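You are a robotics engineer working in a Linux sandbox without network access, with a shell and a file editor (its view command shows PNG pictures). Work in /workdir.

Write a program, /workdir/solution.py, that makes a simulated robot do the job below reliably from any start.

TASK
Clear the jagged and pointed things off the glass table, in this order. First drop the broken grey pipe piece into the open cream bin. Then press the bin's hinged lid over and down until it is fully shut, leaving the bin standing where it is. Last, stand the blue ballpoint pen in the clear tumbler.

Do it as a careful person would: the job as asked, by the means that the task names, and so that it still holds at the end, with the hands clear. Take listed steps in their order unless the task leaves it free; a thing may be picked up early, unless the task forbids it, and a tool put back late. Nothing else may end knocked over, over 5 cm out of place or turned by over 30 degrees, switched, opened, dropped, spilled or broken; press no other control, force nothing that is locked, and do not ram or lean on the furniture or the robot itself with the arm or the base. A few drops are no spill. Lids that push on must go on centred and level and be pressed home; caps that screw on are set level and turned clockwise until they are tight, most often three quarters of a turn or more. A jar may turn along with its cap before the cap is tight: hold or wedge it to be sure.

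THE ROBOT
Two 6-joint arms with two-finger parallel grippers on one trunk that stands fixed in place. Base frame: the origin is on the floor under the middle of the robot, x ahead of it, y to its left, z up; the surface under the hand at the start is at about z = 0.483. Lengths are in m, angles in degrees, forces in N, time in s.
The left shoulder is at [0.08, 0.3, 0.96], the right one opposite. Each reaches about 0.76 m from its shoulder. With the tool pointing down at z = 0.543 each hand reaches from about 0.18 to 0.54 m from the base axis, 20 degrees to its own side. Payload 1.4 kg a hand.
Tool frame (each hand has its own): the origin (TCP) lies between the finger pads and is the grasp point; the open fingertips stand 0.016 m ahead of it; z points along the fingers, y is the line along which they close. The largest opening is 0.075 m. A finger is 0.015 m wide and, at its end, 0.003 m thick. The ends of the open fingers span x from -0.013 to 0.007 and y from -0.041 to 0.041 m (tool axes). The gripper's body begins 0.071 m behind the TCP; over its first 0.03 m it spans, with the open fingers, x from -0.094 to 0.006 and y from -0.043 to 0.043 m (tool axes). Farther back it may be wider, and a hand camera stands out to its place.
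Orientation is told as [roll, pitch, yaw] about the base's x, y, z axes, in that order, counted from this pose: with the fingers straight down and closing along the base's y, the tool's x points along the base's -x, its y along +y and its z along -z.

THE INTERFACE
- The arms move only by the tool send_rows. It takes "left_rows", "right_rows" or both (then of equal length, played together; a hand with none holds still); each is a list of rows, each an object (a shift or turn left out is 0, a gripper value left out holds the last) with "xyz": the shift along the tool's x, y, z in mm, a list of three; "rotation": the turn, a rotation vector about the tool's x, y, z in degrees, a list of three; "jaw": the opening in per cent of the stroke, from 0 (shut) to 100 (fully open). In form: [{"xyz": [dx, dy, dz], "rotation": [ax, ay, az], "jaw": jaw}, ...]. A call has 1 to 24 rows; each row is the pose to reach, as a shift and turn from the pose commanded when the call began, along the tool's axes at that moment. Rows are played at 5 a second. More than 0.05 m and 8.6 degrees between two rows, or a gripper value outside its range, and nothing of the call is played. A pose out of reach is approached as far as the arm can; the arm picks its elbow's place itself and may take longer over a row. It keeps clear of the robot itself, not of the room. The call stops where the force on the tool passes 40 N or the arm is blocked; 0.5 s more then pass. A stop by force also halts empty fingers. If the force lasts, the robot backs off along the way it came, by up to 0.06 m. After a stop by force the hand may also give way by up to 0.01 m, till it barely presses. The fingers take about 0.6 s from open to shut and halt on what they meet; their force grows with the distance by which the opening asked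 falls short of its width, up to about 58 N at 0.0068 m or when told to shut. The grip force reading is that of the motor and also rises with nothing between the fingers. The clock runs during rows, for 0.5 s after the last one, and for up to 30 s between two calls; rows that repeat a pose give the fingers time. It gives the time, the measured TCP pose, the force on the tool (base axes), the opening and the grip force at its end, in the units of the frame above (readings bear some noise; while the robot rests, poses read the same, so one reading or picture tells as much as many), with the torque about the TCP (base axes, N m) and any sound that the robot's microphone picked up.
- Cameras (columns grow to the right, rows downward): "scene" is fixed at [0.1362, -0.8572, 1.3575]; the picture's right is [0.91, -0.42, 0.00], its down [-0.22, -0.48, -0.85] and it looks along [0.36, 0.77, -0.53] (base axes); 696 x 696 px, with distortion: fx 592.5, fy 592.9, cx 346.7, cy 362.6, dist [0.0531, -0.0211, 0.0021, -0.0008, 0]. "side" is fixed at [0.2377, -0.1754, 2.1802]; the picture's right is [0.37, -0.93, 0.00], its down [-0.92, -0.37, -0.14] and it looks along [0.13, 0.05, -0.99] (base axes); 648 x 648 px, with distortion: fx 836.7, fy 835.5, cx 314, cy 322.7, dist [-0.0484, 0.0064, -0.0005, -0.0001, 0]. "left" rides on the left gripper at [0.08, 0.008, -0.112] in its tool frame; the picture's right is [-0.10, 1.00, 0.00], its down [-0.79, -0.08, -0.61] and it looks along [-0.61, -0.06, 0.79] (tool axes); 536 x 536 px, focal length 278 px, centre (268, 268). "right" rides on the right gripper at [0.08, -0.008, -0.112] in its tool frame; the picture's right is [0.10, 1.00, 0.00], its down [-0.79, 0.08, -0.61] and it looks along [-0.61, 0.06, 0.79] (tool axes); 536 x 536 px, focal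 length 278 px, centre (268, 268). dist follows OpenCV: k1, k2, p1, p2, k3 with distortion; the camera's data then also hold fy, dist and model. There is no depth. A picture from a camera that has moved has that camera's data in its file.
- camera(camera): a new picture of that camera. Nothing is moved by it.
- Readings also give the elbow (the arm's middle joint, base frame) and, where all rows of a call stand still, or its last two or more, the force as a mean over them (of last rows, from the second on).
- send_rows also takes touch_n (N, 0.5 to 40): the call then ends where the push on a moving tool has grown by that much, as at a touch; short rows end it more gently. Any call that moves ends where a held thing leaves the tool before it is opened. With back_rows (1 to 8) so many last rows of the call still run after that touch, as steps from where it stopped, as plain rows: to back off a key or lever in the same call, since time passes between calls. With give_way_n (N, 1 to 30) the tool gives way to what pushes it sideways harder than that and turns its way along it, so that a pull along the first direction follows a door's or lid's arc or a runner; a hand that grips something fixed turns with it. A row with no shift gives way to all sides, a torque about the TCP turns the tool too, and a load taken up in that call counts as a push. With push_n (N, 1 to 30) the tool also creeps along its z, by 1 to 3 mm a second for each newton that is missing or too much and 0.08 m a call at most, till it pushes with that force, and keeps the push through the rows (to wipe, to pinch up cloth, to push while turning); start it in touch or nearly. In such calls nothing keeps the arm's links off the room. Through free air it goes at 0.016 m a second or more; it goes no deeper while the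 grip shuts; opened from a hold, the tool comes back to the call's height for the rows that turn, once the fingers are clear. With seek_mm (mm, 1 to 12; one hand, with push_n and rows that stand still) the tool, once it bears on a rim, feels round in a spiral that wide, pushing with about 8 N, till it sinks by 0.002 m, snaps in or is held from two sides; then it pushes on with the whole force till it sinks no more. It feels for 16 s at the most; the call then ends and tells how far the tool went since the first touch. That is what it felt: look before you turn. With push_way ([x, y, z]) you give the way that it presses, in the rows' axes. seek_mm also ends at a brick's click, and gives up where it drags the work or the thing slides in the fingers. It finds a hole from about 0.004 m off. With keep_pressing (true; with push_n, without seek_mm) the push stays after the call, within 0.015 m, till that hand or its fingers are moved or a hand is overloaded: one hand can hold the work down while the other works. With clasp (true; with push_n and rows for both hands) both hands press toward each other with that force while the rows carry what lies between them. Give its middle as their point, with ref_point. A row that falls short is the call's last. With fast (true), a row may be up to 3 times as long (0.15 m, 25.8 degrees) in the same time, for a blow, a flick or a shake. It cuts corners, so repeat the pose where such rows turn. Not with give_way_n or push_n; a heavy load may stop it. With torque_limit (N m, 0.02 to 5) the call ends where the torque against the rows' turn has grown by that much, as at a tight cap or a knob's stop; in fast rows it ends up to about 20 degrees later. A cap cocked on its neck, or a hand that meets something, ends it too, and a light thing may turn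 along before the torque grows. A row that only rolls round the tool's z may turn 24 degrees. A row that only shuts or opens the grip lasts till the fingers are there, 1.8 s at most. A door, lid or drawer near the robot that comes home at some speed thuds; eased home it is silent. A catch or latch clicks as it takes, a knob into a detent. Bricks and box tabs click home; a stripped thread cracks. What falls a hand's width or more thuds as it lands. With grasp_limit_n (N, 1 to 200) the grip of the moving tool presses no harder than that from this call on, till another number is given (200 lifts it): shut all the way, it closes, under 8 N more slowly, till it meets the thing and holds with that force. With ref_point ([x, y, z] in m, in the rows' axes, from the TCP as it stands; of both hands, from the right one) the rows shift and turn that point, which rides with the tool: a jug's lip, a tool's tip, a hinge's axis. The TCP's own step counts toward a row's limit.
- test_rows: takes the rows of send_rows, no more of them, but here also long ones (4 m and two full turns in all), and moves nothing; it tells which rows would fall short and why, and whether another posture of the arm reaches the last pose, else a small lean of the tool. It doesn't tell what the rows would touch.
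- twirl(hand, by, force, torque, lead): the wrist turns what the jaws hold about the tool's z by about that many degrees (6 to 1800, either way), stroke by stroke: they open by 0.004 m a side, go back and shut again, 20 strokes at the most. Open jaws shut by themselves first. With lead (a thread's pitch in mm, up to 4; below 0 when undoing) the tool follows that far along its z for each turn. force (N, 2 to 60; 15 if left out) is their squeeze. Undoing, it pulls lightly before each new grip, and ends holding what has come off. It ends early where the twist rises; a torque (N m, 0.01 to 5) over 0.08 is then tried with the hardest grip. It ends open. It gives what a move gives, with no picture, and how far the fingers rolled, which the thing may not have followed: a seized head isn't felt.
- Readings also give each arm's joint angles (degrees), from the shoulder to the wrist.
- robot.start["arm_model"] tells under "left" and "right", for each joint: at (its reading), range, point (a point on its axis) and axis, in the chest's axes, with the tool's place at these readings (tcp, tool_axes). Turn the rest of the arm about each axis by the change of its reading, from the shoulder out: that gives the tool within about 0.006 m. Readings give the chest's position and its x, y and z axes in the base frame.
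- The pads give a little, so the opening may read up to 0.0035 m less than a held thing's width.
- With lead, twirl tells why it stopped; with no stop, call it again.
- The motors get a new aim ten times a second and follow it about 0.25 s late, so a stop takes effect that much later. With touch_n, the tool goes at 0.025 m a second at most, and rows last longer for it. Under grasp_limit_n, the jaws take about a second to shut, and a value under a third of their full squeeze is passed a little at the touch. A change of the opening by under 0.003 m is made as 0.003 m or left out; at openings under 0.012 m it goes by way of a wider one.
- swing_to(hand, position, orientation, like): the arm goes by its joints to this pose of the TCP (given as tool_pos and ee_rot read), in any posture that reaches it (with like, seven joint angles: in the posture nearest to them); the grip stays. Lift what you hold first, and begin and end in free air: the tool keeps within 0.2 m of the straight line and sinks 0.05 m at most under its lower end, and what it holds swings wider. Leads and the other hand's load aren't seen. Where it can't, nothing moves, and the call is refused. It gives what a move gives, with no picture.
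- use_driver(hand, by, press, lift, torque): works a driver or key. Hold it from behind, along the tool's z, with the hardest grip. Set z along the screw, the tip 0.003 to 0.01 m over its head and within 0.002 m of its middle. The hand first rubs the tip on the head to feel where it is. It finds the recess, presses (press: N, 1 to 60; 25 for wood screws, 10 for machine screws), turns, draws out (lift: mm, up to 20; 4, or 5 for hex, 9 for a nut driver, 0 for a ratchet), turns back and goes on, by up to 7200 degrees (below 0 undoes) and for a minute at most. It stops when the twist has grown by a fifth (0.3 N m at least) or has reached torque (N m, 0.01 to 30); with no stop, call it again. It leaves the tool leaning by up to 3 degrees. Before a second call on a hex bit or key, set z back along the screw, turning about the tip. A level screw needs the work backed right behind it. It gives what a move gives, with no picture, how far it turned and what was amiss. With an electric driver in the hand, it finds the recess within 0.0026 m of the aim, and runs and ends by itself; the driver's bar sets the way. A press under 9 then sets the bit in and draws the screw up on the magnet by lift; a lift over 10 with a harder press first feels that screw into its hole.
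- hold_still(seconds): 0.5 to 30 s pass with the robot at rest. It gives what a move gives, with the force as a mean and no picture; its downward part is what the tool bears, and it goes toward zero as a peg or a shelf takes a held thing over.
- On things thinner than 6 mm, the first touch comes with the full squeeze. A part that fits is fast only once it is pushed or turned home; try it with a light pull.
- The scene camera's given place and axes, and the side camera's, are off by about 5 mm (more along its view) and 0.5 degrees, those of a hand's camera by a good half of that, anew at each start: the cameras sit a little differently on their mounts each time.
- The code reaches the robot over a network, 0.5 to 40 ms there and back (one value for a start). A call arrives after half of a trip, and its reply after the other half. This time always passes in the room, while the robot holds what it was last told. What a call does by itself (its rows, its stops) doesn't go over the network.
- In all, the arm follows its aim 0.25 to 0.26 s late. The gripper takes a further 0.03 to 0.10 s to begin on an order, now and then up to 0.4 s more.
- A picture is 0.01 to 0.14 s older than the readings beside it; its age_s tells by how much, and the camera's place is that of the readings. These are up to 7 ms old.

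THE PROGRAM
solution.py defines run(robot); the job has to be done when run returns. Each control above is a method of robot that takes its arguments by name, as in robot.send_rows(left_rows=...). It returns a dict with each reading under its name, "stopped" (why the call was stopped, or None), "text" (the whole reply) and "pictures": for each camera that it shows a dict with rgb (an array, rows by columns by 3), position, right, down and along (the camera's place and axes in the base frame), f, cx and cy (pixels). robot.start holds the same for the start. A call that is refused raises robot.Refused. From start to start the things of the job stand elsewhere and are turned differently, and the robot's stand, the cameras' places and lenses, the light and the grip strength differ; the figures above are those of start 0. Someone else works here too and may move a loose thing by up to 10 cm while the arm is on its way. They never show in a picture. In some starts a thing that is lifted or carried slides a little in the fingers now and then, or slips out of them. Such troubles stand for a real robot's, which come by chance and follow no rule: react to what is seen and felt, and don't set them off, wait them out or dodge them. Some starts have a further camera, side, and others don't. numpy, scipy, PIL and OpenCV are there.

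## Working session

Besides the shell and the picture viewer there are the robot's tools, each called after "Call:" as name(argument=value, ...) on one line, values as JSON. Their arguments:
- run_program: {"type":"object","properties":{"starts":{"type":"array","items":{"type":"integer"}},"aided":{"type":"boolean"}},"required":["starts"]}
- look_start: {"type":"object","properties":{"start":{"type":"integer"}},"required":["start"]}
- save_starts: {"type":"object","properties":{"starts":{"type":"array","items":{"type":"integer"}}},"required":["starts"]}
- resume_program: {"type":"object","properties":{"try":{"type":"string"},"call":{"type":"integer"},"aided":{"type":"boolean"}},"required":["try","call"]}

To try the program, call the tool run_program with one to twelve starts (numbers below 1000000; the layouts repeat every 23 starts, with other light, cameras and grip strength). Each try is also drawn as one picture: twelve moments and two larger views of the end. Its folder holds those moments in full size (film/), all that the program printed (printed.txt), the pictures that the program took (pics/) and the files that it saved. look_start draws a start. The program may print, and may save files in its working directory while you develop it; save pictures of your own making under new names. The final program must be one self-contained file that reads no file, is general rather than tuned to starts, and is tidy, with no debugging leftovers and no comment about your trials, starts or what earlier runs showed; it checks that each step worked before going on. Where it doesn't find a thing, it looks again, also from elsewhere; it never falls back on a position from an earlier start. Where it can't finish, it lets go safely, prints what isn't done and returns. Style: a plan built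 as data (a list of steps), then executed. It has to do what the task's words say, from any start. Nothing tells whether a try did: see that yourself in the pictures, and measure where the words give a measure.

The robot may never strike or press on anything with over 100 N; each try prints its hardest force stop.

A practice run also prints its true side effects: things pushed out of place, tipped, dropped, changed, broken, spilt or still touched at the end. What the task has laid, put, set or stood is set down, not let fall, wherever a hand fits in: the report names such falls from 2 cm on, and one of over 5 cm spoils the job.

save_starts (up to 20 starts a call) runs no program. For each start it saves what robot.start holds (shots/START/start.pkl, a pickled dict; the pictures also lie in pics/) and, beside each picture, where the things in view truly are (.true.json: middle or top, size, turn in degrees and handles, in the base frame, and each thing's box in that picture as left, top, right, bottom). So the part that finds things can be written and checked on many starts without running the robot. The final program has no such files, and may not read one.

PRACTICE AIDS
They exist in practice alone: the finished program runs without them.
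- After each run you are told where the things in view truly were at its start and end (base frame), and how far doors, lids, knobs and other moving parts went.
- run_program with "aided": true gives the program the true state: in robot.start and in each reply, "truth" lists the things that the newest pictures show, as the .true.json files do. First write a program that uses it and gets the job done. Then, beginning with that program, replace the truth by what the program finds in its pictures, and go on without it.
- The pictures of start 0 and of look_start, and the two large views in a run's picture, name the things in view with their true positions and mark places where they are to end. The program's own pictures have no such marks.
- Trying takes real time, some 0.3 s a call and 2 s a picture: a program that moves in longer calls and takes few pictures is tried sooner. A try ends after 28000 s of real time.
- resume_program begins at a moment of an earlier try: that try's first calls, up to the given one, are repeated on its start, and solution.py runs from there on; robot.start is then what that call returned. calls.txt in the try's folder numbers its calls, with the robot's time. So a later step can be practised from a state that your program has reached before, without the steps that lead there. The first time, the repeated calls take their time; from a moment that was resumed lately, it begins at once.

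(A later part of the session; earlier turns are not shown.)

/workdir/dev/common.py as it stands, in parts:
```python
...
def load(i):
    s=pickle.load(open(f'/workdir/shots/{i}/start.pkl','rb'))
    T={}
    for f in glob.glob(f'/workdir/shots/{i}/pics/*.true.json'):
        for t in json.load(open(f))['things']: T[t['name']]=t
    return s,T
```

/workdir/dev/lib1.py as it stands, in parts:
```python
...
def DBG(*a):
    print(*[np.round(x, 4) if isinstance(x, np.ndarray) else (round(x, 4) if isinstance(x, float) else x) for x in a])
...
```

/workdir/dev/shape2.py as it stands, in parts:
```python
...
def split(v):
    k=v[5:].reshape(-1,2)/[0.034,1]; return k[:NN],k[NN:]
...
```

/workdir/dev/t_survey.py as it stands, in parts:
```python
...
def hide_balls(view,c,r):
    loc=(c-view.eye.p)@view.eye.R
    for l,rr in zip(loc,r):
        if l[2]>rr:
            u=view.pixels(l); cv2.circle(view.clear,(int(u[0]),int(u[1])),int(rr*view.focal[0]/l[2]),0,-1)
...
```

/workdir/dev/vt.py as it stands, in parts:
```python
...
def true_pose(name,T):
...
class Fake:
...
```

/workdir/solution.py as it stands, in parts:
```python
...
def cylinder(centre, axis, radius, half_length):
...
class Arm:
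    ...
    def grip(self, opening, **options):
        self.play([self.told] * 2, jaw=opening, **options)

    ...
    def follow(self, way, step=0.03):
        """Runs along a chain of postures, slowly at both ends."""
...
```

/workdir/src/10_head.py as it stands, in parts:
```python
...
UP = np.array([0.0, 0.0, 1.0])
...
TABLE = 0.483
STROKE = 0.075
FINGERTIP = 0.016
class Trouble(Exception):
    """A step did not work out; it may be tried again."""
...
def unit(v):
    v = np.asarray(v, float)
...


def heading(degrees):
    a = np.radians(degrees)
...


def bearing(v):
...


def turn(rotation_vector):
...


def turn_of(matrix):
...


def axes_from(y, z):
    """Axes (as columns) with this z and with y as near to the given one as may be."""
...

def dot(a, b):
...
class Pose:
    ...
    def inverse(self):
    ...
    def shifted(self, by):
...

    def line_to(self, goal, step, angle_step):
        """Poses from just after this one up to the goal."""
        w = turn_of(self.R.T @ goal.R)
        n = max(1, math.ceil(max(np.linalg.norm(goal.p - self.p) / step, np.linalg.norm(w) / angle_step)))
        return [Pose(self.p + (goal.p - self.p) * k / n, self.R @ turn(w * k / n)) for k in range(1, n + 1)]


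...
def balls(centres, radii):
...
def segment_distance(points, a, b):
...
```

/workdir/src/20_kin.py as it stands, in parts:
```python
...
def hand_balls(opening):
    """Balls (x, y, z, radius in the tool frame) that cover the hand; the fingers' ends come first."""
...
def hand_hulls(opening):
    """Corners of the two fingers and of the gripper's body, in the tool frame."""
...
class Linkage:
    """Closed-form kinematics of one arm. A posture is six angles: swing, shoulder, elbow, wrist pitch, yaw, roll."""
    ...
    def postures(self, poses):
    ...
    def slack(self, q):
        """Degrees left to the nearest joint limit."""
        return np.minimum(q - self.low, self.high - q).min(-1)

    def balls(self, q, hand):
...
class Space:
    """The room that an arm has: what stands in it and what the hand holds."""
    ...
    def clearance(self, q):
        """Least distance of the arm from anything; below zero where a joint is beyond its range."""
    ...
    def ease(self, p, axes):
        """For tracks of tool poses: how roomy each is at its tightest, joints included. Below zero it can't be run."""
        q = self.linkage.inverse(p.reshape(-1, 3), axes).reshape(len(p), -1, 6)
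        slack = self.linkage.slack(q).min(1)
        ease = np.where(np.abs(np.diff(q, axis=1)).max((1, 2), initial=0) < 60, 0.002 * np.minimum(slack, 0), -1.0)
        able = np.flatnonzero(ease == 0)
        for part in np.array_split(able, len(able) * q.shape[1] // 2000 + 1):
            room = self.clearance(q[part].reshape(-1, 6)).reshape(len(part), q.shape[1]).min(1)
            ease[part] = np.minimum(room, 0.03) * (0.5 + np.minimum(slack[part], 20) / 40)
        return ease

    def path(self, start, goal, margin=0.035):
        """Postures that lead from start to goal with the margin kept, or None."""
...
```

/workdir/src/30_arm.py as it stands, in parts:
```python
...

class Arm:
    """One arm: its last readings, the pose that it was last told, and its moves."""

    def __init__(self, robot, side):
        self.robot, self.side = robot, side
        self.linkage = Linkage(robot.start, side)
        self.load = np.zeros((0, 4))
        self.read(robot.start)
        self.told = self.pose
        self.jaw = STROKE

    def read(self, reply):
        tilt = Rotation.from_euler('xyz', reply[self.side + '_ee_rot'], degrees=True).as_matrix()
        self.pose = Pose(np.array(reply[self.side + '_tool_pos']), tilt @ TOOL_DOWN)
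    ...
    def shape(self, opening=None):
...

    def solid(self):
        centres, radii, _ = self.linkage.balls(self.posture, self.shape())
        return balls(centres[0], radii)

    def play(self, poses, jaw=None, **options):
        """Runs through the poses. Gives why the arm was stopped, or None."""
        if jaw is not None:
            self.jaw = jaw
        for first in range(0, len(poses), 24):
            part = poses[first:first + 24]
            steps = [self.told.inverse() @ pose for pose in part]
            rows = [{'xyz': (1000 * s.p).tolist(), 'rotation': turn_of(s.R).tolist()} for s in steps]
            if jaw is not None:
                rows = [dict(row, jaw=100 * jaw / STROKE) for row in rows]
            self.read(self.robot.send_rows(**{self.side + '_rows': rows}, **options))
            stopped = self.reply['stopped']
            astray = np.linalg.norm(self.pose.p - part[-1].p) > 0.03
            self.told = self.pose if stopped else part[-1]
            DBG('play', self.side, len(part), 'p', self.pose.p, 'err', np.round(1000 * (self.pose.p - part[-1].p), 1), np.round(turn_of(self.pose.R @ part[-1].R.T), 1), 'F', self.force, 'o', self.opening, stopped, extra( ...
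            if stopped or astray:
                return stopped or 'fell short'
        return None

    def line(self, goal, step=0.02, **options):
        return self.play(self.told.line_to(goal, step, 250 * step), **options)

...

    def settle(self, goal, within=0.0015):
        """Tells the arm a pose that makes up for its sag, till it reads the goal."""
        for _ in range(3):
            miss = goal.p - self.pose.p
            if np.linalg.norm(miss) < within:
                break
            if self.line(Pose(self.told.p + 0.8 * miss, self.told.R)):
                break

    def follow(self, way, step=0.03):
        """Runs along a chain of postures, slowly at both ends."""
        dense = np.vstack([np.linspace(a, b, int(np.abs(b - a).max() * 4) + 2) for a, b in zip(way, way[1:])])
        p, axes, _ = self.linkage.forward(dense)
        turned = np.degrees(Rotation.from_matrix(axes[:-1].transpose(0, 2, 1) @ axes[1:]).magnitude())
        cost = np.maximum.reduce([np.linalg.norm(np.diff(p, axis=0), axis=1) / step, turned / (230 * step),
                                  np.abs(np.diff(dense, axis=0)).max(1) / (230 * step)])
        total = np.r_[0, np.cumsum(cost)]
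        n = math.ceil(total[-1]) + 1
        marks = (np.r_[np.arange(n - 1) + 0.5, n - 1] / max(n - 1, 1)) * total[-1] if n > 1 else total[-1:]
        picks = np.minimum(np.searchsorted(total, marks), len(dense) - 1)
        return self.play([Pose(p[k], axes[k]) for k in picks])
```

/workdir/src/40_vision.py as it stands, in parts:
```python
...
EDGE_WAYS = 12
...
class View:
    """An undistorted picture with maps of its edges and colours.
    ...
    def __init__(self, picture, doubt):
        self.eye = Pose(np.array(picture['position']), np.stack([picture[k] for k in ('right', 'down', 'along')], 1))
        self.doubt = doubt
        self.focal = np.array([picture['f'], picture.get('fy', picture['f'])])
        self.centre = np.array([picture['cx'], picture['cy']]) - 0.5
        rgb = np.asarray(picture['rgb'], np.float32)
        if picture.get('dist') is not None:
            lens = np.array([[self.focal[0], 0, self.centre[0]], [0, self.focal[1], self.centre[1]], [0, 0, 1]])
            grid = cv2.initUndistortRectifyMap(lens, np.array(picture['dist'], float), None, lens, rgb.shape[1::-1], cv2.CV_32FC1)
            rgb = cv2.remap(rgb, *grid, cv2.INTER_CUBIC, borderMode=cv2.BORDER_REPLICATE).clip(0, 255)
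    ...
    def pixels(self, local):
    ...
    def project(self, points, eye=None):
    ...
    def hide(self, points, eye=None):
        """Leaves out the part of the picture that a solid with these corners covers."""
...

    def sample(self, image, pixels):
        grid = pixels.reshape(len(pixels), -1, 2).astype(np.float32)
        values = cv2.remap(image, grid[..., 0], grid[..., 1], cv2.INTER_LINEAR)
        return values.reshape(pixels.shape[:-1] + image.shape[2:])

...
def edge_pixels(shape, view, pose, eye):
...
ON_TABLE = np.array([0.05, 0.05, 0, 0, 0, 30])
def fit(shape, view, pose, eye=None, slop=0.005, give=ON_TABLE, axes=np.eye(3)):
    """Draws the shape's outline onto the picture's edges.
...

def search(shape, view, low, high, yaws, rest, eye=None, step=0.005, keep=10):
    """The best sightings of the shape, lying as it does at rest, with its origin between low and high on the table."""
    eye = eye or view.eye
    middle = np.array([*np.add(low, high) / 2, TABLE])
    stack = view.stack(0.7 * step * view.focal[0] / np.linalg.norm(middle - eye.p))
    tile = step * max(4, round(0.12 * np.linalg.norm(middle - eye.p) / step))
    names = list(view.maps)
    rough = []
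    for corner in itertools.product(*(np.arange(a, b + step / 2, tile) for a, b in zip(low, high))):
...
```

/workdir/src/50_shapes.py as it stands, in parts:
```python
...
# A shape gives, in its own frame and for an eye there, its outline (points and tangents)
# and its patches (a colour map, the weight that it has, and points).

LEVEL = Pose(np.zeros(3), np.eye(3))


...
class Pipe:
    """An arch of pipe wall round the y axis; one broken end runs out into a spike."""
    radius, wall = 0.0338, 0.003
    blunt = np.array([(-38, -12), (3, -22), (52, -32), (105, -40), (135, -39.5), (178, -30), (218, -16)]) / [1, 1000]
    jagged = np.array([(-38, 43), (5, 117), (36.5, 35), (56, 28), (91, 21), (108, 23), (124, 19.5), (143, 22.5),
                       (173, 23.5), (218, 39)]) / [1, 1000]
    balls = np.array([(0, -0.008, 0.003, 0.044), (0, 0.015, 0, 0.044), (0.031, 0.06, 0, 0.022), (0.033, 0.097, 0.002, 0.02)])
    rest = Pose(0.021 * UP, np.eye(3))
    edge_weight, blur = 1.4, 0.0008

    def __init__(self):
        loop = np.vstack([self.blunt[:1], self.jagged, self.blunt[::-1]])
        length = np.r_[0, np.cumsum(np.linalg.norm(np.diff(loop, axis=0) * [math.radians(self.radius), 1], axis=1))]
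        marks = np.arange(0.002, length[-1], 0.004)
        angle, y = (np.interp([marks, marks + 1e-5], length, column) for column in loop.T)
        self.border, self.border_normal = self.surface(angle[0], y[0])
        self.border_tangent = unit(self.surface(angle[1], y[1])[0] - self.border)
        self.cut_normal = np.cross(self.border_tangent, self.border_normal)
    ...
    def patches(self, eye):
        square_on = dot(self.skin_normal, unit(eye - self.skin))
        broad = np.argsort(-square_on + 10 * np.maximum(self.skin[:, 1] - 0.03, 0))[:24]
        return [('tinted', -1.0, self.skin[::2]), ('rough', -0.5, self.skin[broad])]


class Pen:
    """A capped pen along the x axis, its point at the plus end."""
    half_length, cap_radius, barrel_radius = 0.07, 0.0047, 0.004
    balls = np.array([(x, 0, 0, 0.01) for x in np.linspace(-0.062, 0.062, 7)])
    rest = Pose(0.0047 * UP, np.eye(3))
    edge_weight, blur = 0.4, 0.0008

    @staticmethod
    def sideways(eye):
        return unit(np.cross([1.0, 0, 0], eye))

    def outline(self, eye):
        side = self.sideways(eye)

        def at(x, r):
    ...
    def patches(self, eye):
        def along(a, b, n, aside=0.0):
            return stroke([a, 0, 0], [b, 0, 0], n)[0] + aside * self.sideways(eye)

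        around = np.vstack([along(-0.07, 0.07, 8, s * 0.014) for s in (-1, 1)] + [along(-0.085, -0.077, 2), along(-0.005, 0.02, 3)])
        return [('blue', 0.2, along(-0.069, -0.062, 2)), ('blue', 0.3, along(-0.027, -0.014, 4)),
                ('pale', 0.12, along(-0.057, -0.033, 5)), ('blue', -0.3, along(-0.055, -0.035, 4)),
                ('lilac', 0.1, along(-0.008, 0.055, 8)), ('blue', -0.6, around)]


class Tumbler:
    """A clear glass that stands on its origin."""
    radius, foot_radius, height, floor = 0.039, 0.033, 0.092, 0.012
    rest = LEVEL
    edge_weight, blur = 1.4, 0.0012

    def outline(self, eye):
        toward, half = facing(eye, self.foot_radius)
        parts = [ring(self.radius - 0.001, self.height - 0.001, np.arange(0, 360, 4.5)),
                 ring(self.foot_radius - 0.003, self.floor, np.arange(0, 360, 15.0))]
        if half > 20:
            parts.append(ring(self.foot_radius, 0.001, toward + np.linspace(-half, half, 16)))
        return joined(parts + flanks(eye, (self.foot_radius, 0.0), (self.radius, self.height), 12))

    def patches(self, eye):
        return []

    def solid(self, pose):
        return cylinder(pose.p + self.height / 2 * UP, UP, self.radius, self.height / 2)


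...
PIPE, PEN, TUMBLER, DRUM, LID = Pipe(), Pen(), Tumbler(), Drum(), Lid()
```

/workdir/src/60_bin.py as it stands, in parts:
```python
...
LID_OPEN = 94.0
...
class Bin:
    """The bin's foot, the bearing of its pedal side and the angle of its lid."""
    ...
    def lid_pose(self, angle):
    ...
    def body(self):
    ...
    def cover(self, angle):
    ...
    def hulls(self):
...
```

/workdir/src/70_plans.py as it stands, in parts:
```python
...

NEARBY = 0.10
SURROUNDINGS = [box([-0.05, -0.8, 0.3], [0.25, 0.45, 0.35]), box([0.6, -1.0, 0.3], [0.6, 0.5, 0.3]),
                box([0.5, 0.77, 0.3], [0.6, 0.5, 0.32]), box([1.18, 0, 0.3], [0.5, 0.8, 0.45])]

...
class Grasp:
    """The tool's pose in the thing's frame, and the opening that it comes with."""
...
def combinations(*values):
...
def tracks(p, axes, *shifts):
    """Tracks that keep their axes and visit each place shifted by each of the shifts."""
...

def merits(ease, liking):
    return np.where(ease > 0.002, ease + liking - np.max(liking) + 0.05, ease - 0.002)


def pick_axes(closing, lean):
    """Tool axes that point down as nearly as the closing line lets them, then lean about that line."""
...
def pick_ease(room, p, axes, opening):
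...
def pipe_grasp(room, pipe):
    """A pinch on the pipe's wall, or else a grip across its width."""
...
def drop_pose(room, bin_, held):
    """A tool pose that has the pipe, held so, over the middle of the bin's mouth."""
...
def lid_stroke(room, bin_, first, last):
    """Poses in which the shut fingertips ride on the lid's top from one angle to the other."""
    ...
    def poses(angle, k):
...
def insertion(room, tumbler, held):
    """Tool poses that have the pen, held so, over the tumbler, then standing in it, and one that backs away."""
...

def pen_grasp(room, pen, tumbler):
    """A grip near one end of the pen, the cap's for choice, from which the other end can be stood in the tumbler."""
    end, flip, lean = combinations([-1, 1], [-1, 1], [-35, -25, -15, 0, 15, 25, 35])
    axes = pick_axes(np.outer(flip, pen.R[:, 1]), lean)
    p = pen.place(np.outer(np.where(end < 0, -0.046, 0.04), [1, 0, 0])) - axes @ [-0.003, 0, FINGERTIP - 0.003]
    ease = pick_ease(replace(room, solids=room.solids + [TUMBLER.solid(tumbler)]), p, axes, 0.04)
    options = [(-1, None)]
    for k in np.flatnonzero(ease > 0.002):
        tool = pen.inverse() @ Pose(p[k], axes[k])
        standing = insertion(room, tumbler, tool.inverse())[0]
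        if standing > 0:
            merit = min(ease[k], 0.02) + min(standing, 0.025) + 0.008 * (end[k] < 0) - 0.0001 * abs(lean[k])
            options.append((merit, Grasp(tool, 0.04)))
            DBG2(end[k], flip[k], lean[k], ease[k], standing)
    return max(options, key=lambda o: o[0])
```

```bash
cd /workdir; python - <<'EOF'
# ---- vision: search over a list of rest poses; hide balls
p='/workdir/src/40_vision.py'; s=open(p).read()
a=s.index('def search(')
s=s[:a]+'''def search(shape, view, low, high, rests, eye=None, keep=10, give=ON_TABLE):
    """The best sightings of the shape in any of the rest poses, shifted level by between low and high."""
    eye = eye or view.eye
    step = shape.step
    distance = np.linalg.norm(np.r_[np.add(low, high) / 2, 0] + rests[0].p - eye.p)
    stack = view.stack(0.7 * step * view.focal[0] / distance)
    tile = step * max(4, round(0.12 * distance / step))
    names = list(view.maps)
    rough = []
    for corner in itertools.product(*(np.arange(a, b + step / 2, tile) for a, b in zip(low, high))):
        spots = np.array([(x, y, 0) for x in np.arange(corner[0], min(corner[0] + tile, high[0] + step) - 1e-6, step)
                          for y in np.arange(corner[1], min(corner[1] + tile, high[1] + step) - 1e-6, step)])
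        centre = spots.mean(0)
        seen = view.project(spots + rests[0].p, eye)
        if not ((seen > -20) & (seen < view.size + 20)).all(1).any():
            continue
        for rest in rests:
            pose = rest.shifted(centre)
            points, _, normals = edge_pixels(shape, view, pose, eye)
            points, normals = points[::2], normals[::2]
            ways = np.round(np.arctan2(normals[:, 1], normals[:, 0]) * EDGE_WAYS / np.pi).astype(int) % EDGE_WAYS
            parts = [(ways, shape.edge_weight, points)]
            parts += [(np.full(len(p), EDGE_WAYS + names.index(name)), weight, p)
                      for name, weight, p in shape.patches(pose.inverse().place(eye.p))]
            layers, weights, points = (np.concatenate(c) for c in
                                       zip(*[(n, np.full(len(p), w / len(p)), p) for n, w, p in parts]))
            local = ((pose.place(points) - eye.p) @ eye.R)[None] + ((spots - centre) @ eye.R)[:, None]
            at = np.clip(view.pixels(local) + 0.5, 0, view.size - 1).astype(np.int32)
            scores = stack[layers, at[..., 1], at[..., 0]] @ weights
            rough += [(scores[k], rest.shifted(spots[k])) for k in np.argsort(-scores)[:4]]
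    picked = []
    for _, pose in sorted(rough, key=lambda r: -r[0]):
        if not any(pose.near(other, 2.5 * step, 20) for other in picked):
            picked.append(pose)
            if len(picked) == keep:
                break
    return sorted((fit(shape, view, pose, eye, step, give) for pose in picked), key=lambda s: -s.score)


def agreed(shape, sightings):
    """The pose that the views, each with its list of sightings, bear out best together, or None."""
    best, place = shape.enough, None
    for lead in itertools.chain(*sightings):
        backers = [next((s for s in seen if s.score > shape.chance and s.pose.near(lead.pose, 0.045, 15)), None)
                   for seen in sightings]
        backers = [s for s in backers if s]
        merit = sum(s.score - shape.chance for s in backers)
        if merit > best:
            rays = np.array([s.eye.p - s.pose.p for s in backers])
            weights = (rays[:, 2] / dot(rays, rays)) ** 2
            best, place = merit, Pose(np.average([s.pose.p for s in backers], 0, weights), lead.pose.R)
    return place


'''
s=s.replace('''    def sample(self, image, pixels):''','''    def hide_balls(self, centres, radii):
        for local, radius in zip((centres - self.eye.p) @ self.eye.R, radii):
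            if local[2] > max(radius, 0.3 * np.linalg.norm(local)):
                cv2.circle(self.clear, self.pixels(local).astype(int).tolist(), int(radius * self.focal[0] / local[2]), 0, -1)
        self.stacks.clear()

    def sample(self, image, pixels):''')
open(p,'w').write(s)

p='/workdir/src/10_head.py'; s=open(p).read()
s=s.replace('''    def line_to(self''','''    def backed(self, by):
        return self.shifted(-by * self.R[:, 2])

    def near(self, other, distance, degrees):
        return (np.linalg.norm(self.p - other.p) < distance
                and (self.R * other.R).sum() > 1 + 2 * math.cos(math.radians(degrees)))

    def line_to(self''')
open(p,'w').write(s)

p='/workdir/src/50_shapes.py'; s=open(p).read()
s=s.replace('''LEVEL = Pose(np.zeros(3), np.eye(3))
''','''# It also tells the poses that it may rest in, the step of a search for it, the score that chance
# gives and by how much sightings have to beat that.


def lying(height, yaw_step, roll=0.0):
    return [Pose((TABLE + height) * UP, turn(yaw * UP) @ turn([0, roll, 0])) for yaw in range(0, 360, yaw_step)]
''').replace('points).\n\n# It also','points).\n# It also')
s=s.replace('''    rest = Pose(0.021 * UP, np.eye(3))
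    edge_weight, blur = 1.4, 0.0008
''','''    name, rests = 'pipe piece', lying(0.021, 9)
    edge_weight, blur, step, chance, enough = 1.4, 0.0008, 0.005, 0.25, 0.2
''')
s=s.replace('''    rest = Pose(0.0047 * UP, np.eye(3))
    edge_weight, blur = 0.4, 0.0008
''','''    name, rests = 'pen', lying(cap_radius, 6)
    edge_weight, blur, step, chance, enough = 0.4, 0.0008, 0.004, 0.55, 0.15
''')
s=s.replace('''    rest = LEVEL
    edge_weight, blur = 1.4, 0.0012
''','''    name, rests = 'tumbler', lying(0, 360)
    edge_weight, blur, step, chance, enough = 1.4, 0.0012, 0.005, 0.18, 0.15
''')
s=s.replace('''    rest = LEVEL
    edge_weight, blur = 0.7, 0.0015
''','''    name, rests = 'bin', lying(0, 360)
    edge_weight, blur, step, chance, enough = 0.7, 0.0015, 0.008, 0.2, 0.17
''')
open(p,'w').write(s)

p='/workdir/src/30_arm.py'; s=open(p).read()
a=s.index('    def settle'); b=s.index('    def follow')
s=s[:a]+'''    def note_eye(self, eye):
        """Learns from where the hand's camera truly is how the tool differs from its readings."""
        true = eye @ self.mount.inverse()
        self.bias = Pose(true.p - self.pose.p, true.R @ self.pose.R.T)

    def reach(self, goal, within=0.002, **options):
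        """Brings the tool truly to the goal, making up for its bias and for the sag of the joints."""
        aim = Pose(goal.p - self.bias.p, self.bias.R.T @ goal.R)
        for gain in (1.0, 0.8, 0.8):
            twist = turn(gain * turn_of(aim.R @ self.pose.R.T))
            self.line(Pose(self.told.p + gain * (aim.p - self.pose.p), twist @ self.told.R), 0.012, **options)
            if np.linalg.norm(aim.p - self.pose.p) < within:
                break
        DBG('reach', np.round(1000 * (self.pose.p - aim.p), 1), np.round(turn_of(self.pose.R @ aim.R.T), 1))

'''+s[b:]
s=s.replace('''        self.told = self.pose
        self.jaw = STROKE
''','''        self.told = self.pose
        self.bias = NO_BIAS
        self.mount = self.pose.inverse() @ eye_of(robot.start['pictures'][side])
        self.rest = np.array([50 if side == 'left' else -50, 5, 112, 58, 0, 0], float)
''')
s=s.replace('''class Arm:''','''NO_BIAS = Pose(np.zeros(3), np.eye(3))


def eye_of(picture):
    return Pose(np.array(picture['position']), np.stack([picture[k] for k in ('right', 'down', 'along')], 1))


class Arm:''')
s=s.replace('''    def solid(self):
        centres, radii, _ = self.linkage.balls(self.posture, self.shape())
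        return balls(centres[0], radii)
''','''    def balls(self, postures=None):
        centres, radii, _ = self.linkage.balls(self.posture if postures is None else postures, self.shape())
        return centres.reshape(-1, 3), np.tile(radii, len(centres))
''')
s=s.replace('''        """Runs through the poses. Gives why the arm was stopped, or None."""
        if jaw is not None:
            self.jaw = jaw
''','''        """Runs through the poses."""
''')
s=s.replace("astray = np.linalg.norm(self.pose.p - part[-1].p) > 0.03","astray = np.linalg.norm(self.pose.p - part[-1].p) > 0.05")
s=s.replace('''                return stopped or 'fell short'
        return None
''','''                raise Trouble(f'the {self.side} arm stopped: {stopped or "it fell short"}')
''')
s=s.replace("        return self.play(self.told.line_to","        self.play(self.told.line_to").replace("        return self.play([Pose(p[k]","        self.bias = NO_BIAS\n        self.play([Pose(p[k]")
open(p,'w').write(s)
p='/workdir/src/40_vision.py'; s=open(p).read()
s=s.replace("self.eye = Pose(np.array(picture['position']), np.stack([picture[k] for k in ('right', 'down', 'along')], 1))","self.eye = eye_of(picture)")
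open(p,'w').write(s)

p='/workdir/src/70_plans.py'; s=open(p).read()
a=s.index('def pen_grasp')
s=s[:a]+'''def pen_grasp(room, pen, tumbler):
    """A grip near one end of the pen, the cap's for choice, from which the other end can be stood in the tumbler."""
    options = [(-1, None)]
    cant = np.arange(-20.0, 21, 5)
    beside = replace(room, solids=room.solids + [TUMBLER.solid(tumbler)])
    for along, flip, lean in itertools.product([-0.046, 0.04], [-1, 1], range(-32, 33, 8)):
        closing = np.outer(flip * np.cos(np.radians(cant)), pen.R[:, 1]) + np.outer(np.sin(np.radians(cant)), UP)
        axes = pick_axes(closing, np.full(len(cant), lean))
        p = pen.place([along, 0, 0]) - axes @ [-0.003, 0, FINGERTIP - 0.003]
        ease = pick_ease(beside, p, axes, PEN_OPENING)
        merit = np.where(ease > 0.002, np.minimum(ease, 0.02) - 0.00003 * cant ** 2, -1)
        k = np.argmax(merit)
        if ease[k] > 0.002:
            tool = pen.inverse() @ Pose(p[k], axes[k])
            standing = insertion(room, tumbler, tool.inverse())[0]
            if standing > 0:
                liking = 0.02 + 0.004 * (along < 0) - 0.0001 * abs(lean)
                options.append((merit[k] + 0.6 * min(standing, 0.025) + liking, Grasp(tool, PEN_OPENING)))
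    return max(options, key=lambda o: o[0])


def viewpoint(room, mount, targets, dip):
    """A tool pose whose camera has a free view of the targets, looking down at about the dip."""
    toward, down, back, roll = combinations(np.arange(0, 360, 15.0), np.arange(20, 91, 10.0), [0.13, 0.18, 0.24],
                                            np.arange(-90, 91, 30))
    z = heading(toward) * np.cos(np.radians(down))[:, None] - np.outer(np.sin(np.radians(down)), UP)
    p = np.mean(targets, 0) - z * back[:, None]
    axes = axes_from(np.cross(UP, p - room.linkage.foot), z) @ turn(np.outer(roll, UP))
    eye = p + axes @ mount.p
    ease = room.ease(*tracks(p, axes, 0))
    able = np.flatnonzero(ease > 0.002)
    if not len(able):
        return -1, None
    rays = np.concatenate([np.linspace(eye[able], np.tile(t, (len(able), 1)), 9)[:-2] for t in targets])
    open_view = np.min([solid(rays).min(0) for solid in room.solids], 0)
    sight = np.degrees(np.arcsin(unit(eye[able] - np.mean(targets, 0))[:, 2]))
    merit = 0.1 + ease[able] + np.minimum(open_view, 0.03) - 0.08 * back[able] - 0.0003 * np.abs(sight - dip)
    k = able[np.argmax(merit)]
    return merit.max(), Pose(p[k], axes[k])


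'''
s=s.replace("NEARBY = 0.10\n","NEARBY = 0.10\nPEN_OPENING = 0.03\n")
s=s.replace('''def merits(ease, liking):
    return np.where(ease > 0.002, ease + liking - np.max(liking) + 0.05, ease - 0.002)


''','')
open(p,'w').write(s)
EOF
cat > /tmp/t8.py <<'EOF'
exec(open('/workdir/dev/vt.py').read())
s,T=load(0); L=Linkage(s,'right'); print(L.postures([Arm(Fake(s),'right').pose]))
for q in ([-50,5,112,58,0,0],[-45,0,115,50,0,0],[-50,-10,125,55,0,0]):
    q=np.array(q,float); print(L.pose(q),Space(L,SURROUNDINGS,hand_balls(0.075)).clearance(q))
rng=np.random.default_rng(0)
for i in range(23):
    s,T=load(i); tp=true_pose('bin',T); b=Bin(tp.p,bearing(tp.R[:,0]))
    line=f'{i:2d}'
    for rep in range(5):
        pipe,pen,tum=(true_pose(n,T) for n in ('pipe','pen','tum'))
        while rep:
            d=heading(rng.uniform(0,360))*rng.uniform(0.05,0.1)
            a,c=(pen.shifted(d),tum) if rep%2 else (pen,tum.shifted(d))
            if segment_distance(c.p[None],a.place([-0.07,0,0]),a.place([0.07,0,0]))[0]>0.055 and min(np.linalg.norm((x.p-b.foot)[:2]) for x in (a,c))>0.2 and c.p[0]>0.2: pen,tum=a,c; break
        res=[]
        for side in ('left','right'):
            L=Linkage(s,side)
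            room=Space(L,SURROUNDINGS+b.body()+b.cover(0),hand_balls(0.04))
            res.append((*pen_grasp(room,pen,tum),side,room))
        m,g,side,room=max(res,key=lambda r:r[0])
        if m>0:
            w=pen@g.tool
            line+=f' | {side[0]} {m:.3f} {"cap" if g.tool.p[0]<0 else "tip"} l{np.degrees(np.arcsin(w.R[2,0])):3.0f} c{np.degrees(np.arcsin(w.R[2,1])):3.0f} e{room.linkage.postures([w])[0][2]:3.0f}'
        else: line+=f' | FAIL {pen.p[:2]} {tum.p[:2]}'
    print(line)
EOF
time python /tmp/t8.py
```

```text
[[-0.033 26.647 79.706 73.55   0.401 -0.333]]
Pose(p=array([ 0.217, -0.488,  0.865]), R=array([[-0.64 ,  0.766,  0.056],
       [ 0.763,  0.643, -0.067],
       [-0.087, -0.   , -0.996]])) [0.042]
Pose(p=array([ 0.25 , -0.49 ,  0.874]), R=array([[-0.683,  0.707,  0.183],
       [ 0.683,  0.707, -0.183],
       [-0.259,  0.   , -0.966]])) [0.042]
Pose(p=array([ 0.189, -0.454,  0.869]), R=array([[-0.633,  0.766,  0.112],
       [ 0.754,  0.643, -0.133],
       [-0.174,  0.   , -0.985]])) [0.016]
 0 | l 0.058 cap l -0 c -5 e 32 | l 0.045 cap l 16 c  0 e 23 | l 0.058 cap l -0 c -5 e 32 | l 0.052 cap l  0 c-15 e 33 | l 0.058 cap l -0 c -5 e 32
 1 | l 0.059 cap l  0 c  0 e 70 | l 0.059 cap l  0 c  0 e 84 | l 0.047 cap l  8 c-15 e 61 | l 0.059 cap l  0 c  0 e 26 | l 0.058 cap l  0 c  0 e 70
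 2 | r 0.049 cap l-15 c-15 e 26 | l 0.053 tip l-16 c  0 e 64 | r 0.048 cap l-15 c-15 e 26 | r 0.057 cap l-16 c  0 e 32 | l 0.052 cap l  0 c  5 e 28
 3 | l 0.054 tip l  0 c  0 e 50 | l 0.054 tip l  0 c  0 e 62 | l 0.058 cap l -8 c  0 e 47 | l 0.053 cap l -8 c  5 e 55 | l 0.055 tip l  0 c  0 e 50
 4 | r 0.053 tip l -8 c  0 e 41 | r 0.059 cap l  0 c  0 e 40 | r 0.059 cap l  0 c  0 e 37 | r 0.055 tip l  0 c  0 e 61 | r 0.058 cap l -8 c  0 e 41
 5 | l 0.059 cap l  0 c  0 e 41 | l 0.059 cap l  0 c  0 e 67 | l 0.047 tip l -0 c 10 e 33 | l 0.059 cap l  0 c  0 e 67 | l 0.057 cap l 16 c  0 e 38
 6 | r 0.054 cap l -8 c  0 e 20 | r 0.059 cap l  0 c  0 e 56 | l 0.053 tip l-16 c  0 e 52 | r 0.059 cap l  0 c  0 e 58 | r 0.049 cap l -8 c  5 e 30
 7 | l 0.059 cap l  0 c  0 e 21 | l 0.052 cap l -8 c-10 e 39 | l 0.059 cap l  0 c  0 e 21 | l 0.053 tip l-16 c  0 e103 | l 0.059 cap l  0 c  0 e 21
 8 | r 0.050 cap l -8 c -5 e 30 | l 0.057 cap l-24 c  0 e 31 | r 0.033 cap l -8 c  5 e 30 | l 0.039 cap l-31 c 15 e 18 | r 0.056 cap l -0 c-10 e 38
 9 | l 0.057 cap l 16 c  0 e 61 | l 0.056 cap l-24 c  5 e 24 | l 0.057 cap l-16 c  0 e 57 | l 0.048 cap l-32 c -5 e 18 | l 0.043 cap l 24 c  5 e 52
10 | l 0.057 cap l  8 c  5 e 44 | l 0.053 cap l  8 c -5 e 58 | l 0.057 cap l  8 c  5 e 44 | r 0.057 cap l-16 c  0 e 88 | l 0.059 cap l  0 c  0 e 33
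11 | l 0.046 tip l-16 c-10 e 70 | r 0.039 tip l  0 c  5 e 25 | l 0.032 cap l -8 c  5 e 19 | l 0.049 tip l-16 c-10 e 54 | l 0.048 tip l -8 c -5 e 61
12 | l 0.058 cap l -0 c -5 e 31 | r 0.041 tip l-23 c-15 e 36 | l 0.057 cap l  8 c -5 e 28 | r 0.050 tip l-16 c-10 e 38 | l 0.057 cap l  8 c -5 e 28
13 | l 0.059 cap l  0 c  0 e 56 | l 0.046 cap l 24 c  0 e 60 | l 0.058 cap l  8 c  0 e 53 | l 0.058 cap l -0 c -5 e 30 | l 0.041 tip l 16 c 10 e 44
14 | l 0.059 cap l  0 c  0 e 41 | l 0.050 tip l -8 c  5 e 66 | l 0.059 cap l  0 c  0 e 41 | l 0.056 cap l  0 c -5 e 19 | l 0.057 cap l -8 c  0 e 48
15 | l 0.057 cap l-16 c  0 e 73 | l 0.051 cap l-16 c-10 e 49 | l 0.052 cap l -8 c-10 e 54 | l 0.057 cap l-16 c  0 e 43 | l 0.057 cap l-16 c  0 e 73
16 | l 0.053 tip l  8 c  0 e 53 | FAIL [0.405 0.146] [0.331 0.113] | l 0.057 cap l -0 c -5 e 32 | l 0.051 cap l -8 c-10 e 25 | l 0.058 cap l  0 c  0 e 45
17 | l 0.053 tip l-16 c  0 e 54 | l 0.057 cap l-16 c  0 e 42 | l 0.053 tip l-16 c  0 e 54 | l 0.050 tip l 16 c  0 e 54 | l 0.054 tip l  8 c  0 e 49
18 | l 0.055 tip l  0 c  0 e 44 | l 0.048 cap l -8 c  0 e 83 | l 0.056 cap l-16 c  0 e 79 | l 0.054 cap l-16 c-10 e 71 | l 0.056 cap l-16 c  0 e 79
19 | r 0.052 cap l -8 c  0 e 46 | r 0.057 cap l  8 c  5 e 32 | r 0.053 cap l -8 c  0 e 46 | r 0.053 tip l  8 c -5 e 43 | r 0.056 cap l -8 c  0 e 46
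20 | l 0.057 cap l-16 c  0 e 52 | r 0.057 cap l-16 c  0 e 27 | l 0.039 cap l -8 c -5 e 44 | l 0.057 cap l-16 c  0 e 67 | r 0.055 cap l -8 c  0 e 45
21 | l 0.054 cap l-16 c-10 e105 | l 0.051 cap l  0 c  0 e103 | l 0.057 cap l-16 c  0 e103 | l 0.034 tip l  0 c 15 e 52 | l 0.057 cap l-16 c  0 e103
22 | l 0.057 cap l -8 c  0 e 24 | l 0.057 cap l-16 c  5 e 35 | l 0.055 cap l  8 c-10 e 30 | l 0.058 cap l  8 c  0 e 45 | l 0.055 cap l  8 c-10 e 30
real	0m15.498s
user	0m15.450s
sys	0m0.156s
```

```bash
cd /workdir; python - <<'EOF'
p='/workdir/src/20_kin.py'; s=open(p).read()
s=s.replace('''        """Degrees left to the nearest joint limit."""
        return np.minimum(q - self.low, self.high - q).min(-1)
''','''        """Degrees left to the nearest joint limit. Those of a nearly straight elbow count less: they add little reach."""
        stretch = (q[..., 2] - self.low[2]) * (np.abs(q[..., 2]) + self.low[2]) / 70
        return np.minimum(np.minimum(q - self.low, self.high - q).min(-1), stretch)
''')
s=s.replace("(0.5 + np.minimum(slack[part], 20) / 40)","(0.3 + 0.035 * np.minimum(slack[part], 20))")
open(p,'w').write(s)
EOF
cat > src/80_job.py <<'EOF'
# ---------------------------------------------------------------- the job

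FIXED_DOUBT, HAND_DOUBT = (0.004, 0.4), (0.008, 3.5)
WORK_AREA = (0.16, -0.42), (0.62, 0.28)
BIN_AREA = (0.3, -0.55), (0.8, 0.3)
IN_THE_AIR = np.array([0.03, 0.03, 0.015, 12, 12, 12])


def best(options, complaint):
    """The option with the highest merit, without that merit."""
    merit, *choice = max(options, key=lambda option: option[0])
    DBG('best', merit, complaint)
    if merit < 0:
        raise Trouble(complaint)
    return choice


class Job:
    """What is known of the table, and the skills that the plan calls on."""

    def __init__(self, robot):
        self.robot = robot
        self.arms = [Arm(robot, side) for side in ('left', 'right')]
        self.fixed = [name for name in robot.start['pictures'] if name not in ('left', 'right')]
        self.bin = None
        self.places = {}
        self.hand = None
        self.held = None

    def other(self, arm):
        return next(a for a in self.arms if a is not arm)

    # ---- moving

    def room(self, arm, ignore=(), alone=False):
        """The arm's space. Alone, it takes the other arm to be at rest."""
        other = self.other(arm)
        solids = SURROUNDINGS + [balls(*other.balls(other.rest if alone else None))]
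        if DRUM not in ignore:
            solids += self.bin.body() + self.bin.cover(self.bin.lid)
        solids += [shape.solid(pose) for shape, pose in self.places.items() if shape not in ignore]
        return Space(arm.linkage, solids, arm.shape())

    def travel(self, arm, posture):
        if np.abs(posture - arm.posture).max() > 1:
            way = self.room(arm).path(arm.posture, posture)
            if way is None:
                raise Trouble(f'the {arm.side} arm has no free way')
            arm.follow(way)

    def go(self, arm, pose):
        self.travel(arm, arm.linkage.postures([pose])[0])

    def park(self, arm):
        self.travel(arm, arm.rest)

    # ---- looking

    def view(self, camera, behind_bin=False):
        """A new picture, with what the robot covers, and unless asked for what the bin covers, left out."""
        reply = self.robot.camera(camera=camera)
        DBG_TRUTH(reply)
        view = View(reply['pictures'][camera], FIXED_DOUBT if camera in self.fixed else HAND_DOUBT)
        for arm in self.arms:
            if arm.side == camera:
                for corners in hand_hulls(arm.opening):
                    view.hide(arm.pose.place(corners))
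            elif not len(arm.load):
                view.hide_balls(*arm.balls())
        return view

    def find_bin(self, views):
        foot = agreed(DRUM, [search(DRUM, view, *BIN_AREA, DRUM.rests) for view in views])
        if foot is None:
            return
        eyes = [fit(DRUM, view, foot, slop=0.015, give=np.zeros(6)).eye for view in views]
        if self.bin and self.bin.lid < LID_OPEN:
            self.bin = replace(self.bin, foot=foot.p)
        else:
            fronts = np.arange(0, 360, 4.0)
            scores = [lid_score(Bin(foot.p, front), views, eyes) for front in fronts]
            if max(scores) > 0.3:
                self.bin = Bin(foot.p, fronts[np.argmax(scores)])
            DBG('bin', foot.p, fronts[np.argmax(scores)], max(scores), DBG_ERR(DRUM, foot))

    def find(self, shape, views):
        place = agreed(shape, [search(shape, view, *WORK_AREA, shape.rests) for view in views])
        DBG('find', shape.name, place and place.p, place and DBG_ERR(shape, place))
        if place:
            self.places[shape] = place
        return place

    def survey(self, *wanted):
        """Finds the bin, the tumbler and the wanted things; looks from elsewhere for what the fixed cameras miss."""
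        missing = {TUMBLER, *wanted}
        views = [self.view(camera) for camera in self.fixed]
        self.find_bin(views)
        if not self.bin:
            raise Trouble('the bin is not in sight')
        for view in views:
            for corners in self.bin.hulls():
                view.hide(corners)
        missing = {shape for shape in missing if not self.find(shape, views)}
        if missing & set(wanted):
            raise Trouble('the ' + ' and the '.join(shape.name for shape in missing) + ' could not be found')

    def look_closely(self, arm, shape):
        """Finds the thing with the arm's camera; learns its place and the arm's bias from that."""
        view = self.view(arm.side)
        last = self.places[shape]
        eye = Pose(view.eye.p + arm.bias.p, arm.bias.R @ view.eye.R)
        for reach, turns in ((0.04, 20), (0.14, 180)):
            rests = [rest for rest in shape.rests if rest.near(last, 9, turns)]
            seen = search(shape, view, last.p[:2] - reach, last.p[:2] + reach, rests, eye)
            DBG('close', shape.name, np.array([s.score for s in seen[:4]]))
            if seen and seen[0].score > shape.chance + shape.enough:
                self.places[shape] = seen[0].pose
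                arm.note_eye(seen[0].eye)
                DBG('  moved', 1000 * (seen[0].pose.p - last.p), 'bias', 1000 * arm.bias.p, turn_of(arm.bias.R), DBG_ERR(shape, seen[0].pose))
                DBG_DRAW(shape, view, seen[0])
                return seen[0].pose
        raise Trouble(f'the {shape.name} is not where it was seen')

    # ---- taking things

    def approach(self, shape, choose):
        """Brings a hand, guided by its camera, to just short of the grasp that suits best."""
        for _ in range(4):
            planned = self.places[shape]
            grasp, arm = best([(*choose(arm, self.room(arm, [shape], alone=True), planned), arm) for arm in self.arms],
                              f'no hand can get at the {shape.name}')
            DBG('grasp', arm.side, grasp.tool.p, grasp.opening, (planned @ grasp.tool).R[:, 2], arm.linkage.postures([planned @ grasp.tool]))
            self.park(self.other(arm))
            arm.grip(grasp.opening)
            self.go(arm, (planned @ grasp.tool).backed(NEARBY))
            for back in (0.06, 0.04, None):
                place = self.look_closely(arm, shape)
                if not place.near(planned, 0.04, 15):
                    arm.line(arm.told.backed(0.03))
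                    break
                if back is None:
                    return arm, grasp
                arm.reach((place @ grasp.tool).backed(back))
        raise Trouble(f'the {shape.name} does not stay in its place')

    def lift(self, arm, shape, grasp, thinnest):
        """Shuts the fingers on the thing and lifts it."""
        arm.grip(0)
        if arm.opening < thinnest:
            raise Trouble(f'the fingers missed the {shape.name}')
        self.hand, self.held = arm, grasp.tool.inverse()
        arm.load = np.c_[self.held.place(shape.balls[:, :3]), shape.balls[:, 3]]
        self.places.pop(shape)
        arm.line(arm.pose.shifted(0.06 * UP), 0.012)
        DBG_SNAP(self, arm.side)

    def let_go(self, opening):
        self.hand.grip(opening)
        self.hand.load = np.zeros((0, 4))
        self.hand = self.held = None

    # ---- the steps

    def take_pipe(self):
        self.survey(PIPE)

        def choose(arm, room, pipe):
            merit, grasp = pipe_grasp(room, pipe)
            if merit > 0:
                held = grasp.tool.inverse()
                hand = np.vstack([hand_balls(STROKE), np.c_[held.place(PIPE.balls[:, :3]), PIPE.balls[:, 3]]])
                merit = min(merit, 3 * drop_pose(replace(room, hand=hand), self.bin, held)[0])
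            return merit, grasp

        arm, grasp = self.approach(PIPE, choose)
        arm.reach(self.places[PIPE] @ grasp.tool)
        DBG_SNAP(self, arm.side)
        self.lift(arm, PIPE, grasp, 0.0015)

    def drop_pipe(self):
        arm = self.hand
        room = replace(self.room(arm), hand=arm.shape(STROKE))
        pose, = best([drop_pose(room, self.bin, self.held)], 'the pipe piece cannot be brought over the bin')
        self.go(arm, pose)
        DBG_SNAP(self, 'scene')
        self.let_go(STROKE)
        DBG_SNAP(self, arm.side)

    def lid_angle(self):
        views = [self.view(camera) for camera in self.fixed]
        eyes = [fit(DRUM, view, Pose(self.bin.foot, np.eye(3)), slop=0.015, give=np.zeros(6)).eye for view in views]
        angles = np.r_[0, 3, 6, 10:LID_OPEN:6, LID_OPEN]
        scores = [lid_score(replace(self.bin, lid=angle), views, eyes) for angle in angles]
        DBG('lid', np.round(scores, 2), DBG_LID())
        return angles[np.argmax(scores)]

    def push_lid(self, first, last):
        stroke, arm = best([(*lid_stroke(self.room(arm, [DRUM], alone=True), self.bin, first, last), arm)
                            for arm in self.arms], 'no hand can get at the lid')
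        DBG('stroke', arm.side, first, last, arm.linkage.postures([stroke[0], stroke[-1]]))
        self.park(self.other(arm))
        arm.grip(0)
        self.go(arm, stroke[0])
        arm.play(stroke)
        self.bin = replace(self.bin, lid=last)
        if last == 0:
            arm.play([arm.told] * 8, push_n=8, push_way=(arm.told.R.T @ -UP).tolist())
            DBG_SNAP(self, 'scene')
        arm.line(stroke[-1].shifted(0.06 * self.bin.lid_pose(last).R[:, 2]))
        self.park(arm)

    def shut_lid(self):
        self.survey()
        for _ in range(5):
            last = 0 if self.bin.lid < 55 else self.bin.lid - 45
            self.push_lid(self.bin.lid + 13, last)
            self.bin = replace(self.bin, lid=self.lid_angle())
            if last == 0 and self.bin.lid <= 3:
                return
        raise Trouble('the lid does not stay shut')

    def take_pen(self):
        self.survey(PEN, TUMBLER)
        arm, grasp = self.approach(PEN, lambda arm, room, pen: pen_grasp(
            self.room(arm, [PEN, TUMBLER], alone=True), pen, self.places[TUMBLER]))
        goal = self.places[PEN] @ grasp.tool
        arm.reach(goal.backed(0.01))
        arm.line(arm.told.backed(-0.01), 0.004)
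        arm.play([arm.told] * 6, push_n=3, push_way=(arm.told.R.T @ -UP).tolist())
        DBG_SNAP(self, arm.side)
        self.lift(arm, PEN, grasp, 0.003)

    def stand_pen(self):
        arm = self.hand
        watcher = self.other(arm)
        (over, inside, away), = best([insertion(self.room(arm, [TUMBLER]), self.places[TUMBLER], self.held)],
                                     'the pen cannot be brought into the tumbler')
        DBG('insertion', arm.linkage.postures([over, inside, away]))
        self.go(arm, over)
        room = self.room(watcher, [TUMBLER])
        room.solids.append(balls(*arm.balls(arm.linkage.postures([inside, away]))))
        tumbler = self.places[TUMBLER]
        pose, = best([viewpoint(room, watcher.mount, [tumbler.p + 0.07 * UP, tumbler.p + 0.15 * UP], 35)], 'no view')
        self.go(watcher, pose)
        DBG_SNAP(self, arm.side)
        self.look_closely(watcher, TUMBLER)
        DBG_SNAP(self, 'scene')
        arm.line(inside, 0.01)
        DBG_SNAP(self, watcher.side)
        self.let_go(0.04)
        arm.line(away)
        DBG_SNAP(self, watcher.side)

    def clear_hands(self):
        for arm in self.arms:
            self.park(arm)


def run(robot):
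    DBG_TRUTH(robot.start)
    job = Job(robot)
    for step in (Job.take_pipe, Job.drop_pipe, Job.shut_lid, Job.take_pen, Job.stand_pen, Job.clear_hands):
        DBG('=====', step.__name__)
        step(job)
EOF
python - <<'EOF'
p='/workdir/src/60_bin.py'; s=open(p).read()
s+='''def lid_score(bin_, views, eyes):
    """How well the views bear out that the lid stands as this bin has it."""
    give = np.array([0.003, 0.003, 0.002, 0.5, 0.5, 0.5])
    return sum(fit(LID, view, bin_.lid_pose(bin_.lid), eye, 0.006, give).score for view, eye in zip(views, eyes))


'''
open(p,'w').write(s)
p='/workdir/src/50_shapes.py'; s=open(p).read()
s=s.replace('''        return [('tinted', -1.0, self.skin[::2]), ('rough', -0.5, self.skin[broad])]
''','''        return [('tinted', -1.0, self.skin[::2]), ('rough', -0.5, self.skin[broad])]

    def solid(self, pose):
        return balls(pose.place(self.balls[:, :3]), self.balls[:, 3])
''')
s=s.replace('''('blue', -0.6, around)]
''','''('blue', -0.6, around)]

    def solid(self, pose):
        return cylinder(pose.p, pose.R[:, 0], self.cap_radius, self.half_length)
''')
open(p,'w').write(s)
EOF
cat > dev/dbg.py <<'EOF'
import pickle
TRUTH, COUNT = {}, [0]
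np.set_printoptions(precision=3, suppress=True, linewidth=200)
def DBG(*a):
    print(*[np.round(x, 4) if isinstance(x, np.ndarray) else (round(float(x), 4) if isinstance(x, float) else x) for x in a])
def extra(r):
    skip = ('clock', 'left_', 'right_', 'chest', 'right joints', 'left joints')
    return [l for l in r['text'].split('\n') if not l.startswith(skip)], r['clock']
def truth(r): return {t['name']: t for t in r.get('truth') or []}
def DBG_TRUTH(r): TRUTH.update(truth(r))
def DBG_LID(): return TRUTH.get('pedal bin lid', {}).get('now')
def DBG_ERR(shape, pose):
    t = TRUTH.get({'pipe piece': 'broken pipe piece', 'pen': 'ballpoint pen', 'tumbler': 'tumbler', 'bin': 'pedal bin'}[shape.name])
    if not t: return ''
    c = np.array(t.get('centre', t.get('top')))
    mine = pose.place([0, 0.038, 0]) if shape.name == 'pipe piece' else pose.p
    return 'ERR %s yaw %.0f/%.0f tilt %s' % (np.round(1000 * (mine - c)), bearing(pose.R[:, 0]), t['yaw'], t.get('tilt'))
def DBG_SNAP(job, cam):
    r = job.robot.camera(camera=cam); DBG_TRUTH(r)
    DBG('snap', cam, [(n[:6], t.get('centre'), t.get('yaw'), t.get('tilt')) for n, t in truth(r).items() if n in ('broken pipe piece', 'ballpoint pen')])
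def DBG_DRAW(shape, view, s):
    im = (view.rgb[..., ::-1] * (0.6 + 0.4 * view.clear[..., None])).astype(np.uint8).copy()
    for p in edge_pixels(shape, view, s.pose, s.eye)[1]:
        if np.abs(p).max() < 5000: cv2.circle(im, (int(round(p[0])), int(round(p[1]))), 1, (0, 255, 0), -1)
    COUNT[0] += 1
    cv2.imwrite('fit%02d.jpg' % COUNT[0], im)


EOF
cat > dev/build.py <<'EOF'
import sys,glob
parts=sorted(glob.glob('/workdir/src/*.py'))
if 'final' in sys.argv:
    text=''.join(l for p in parts for l in open(p) if 'DBG' not in l)
else:
    text=''.join(open(p).read() for p in parts[:1]+['/workdir/dev/dbg.py']+parts[1:])
compile(text,'solution.py','exec')
open('/workdir/solution.py','w').write(text.rstrip()+'\n'); print(len(text.split('\n')),'lines')
EOF
python dev/build.py
```

```text
1339 lines
```

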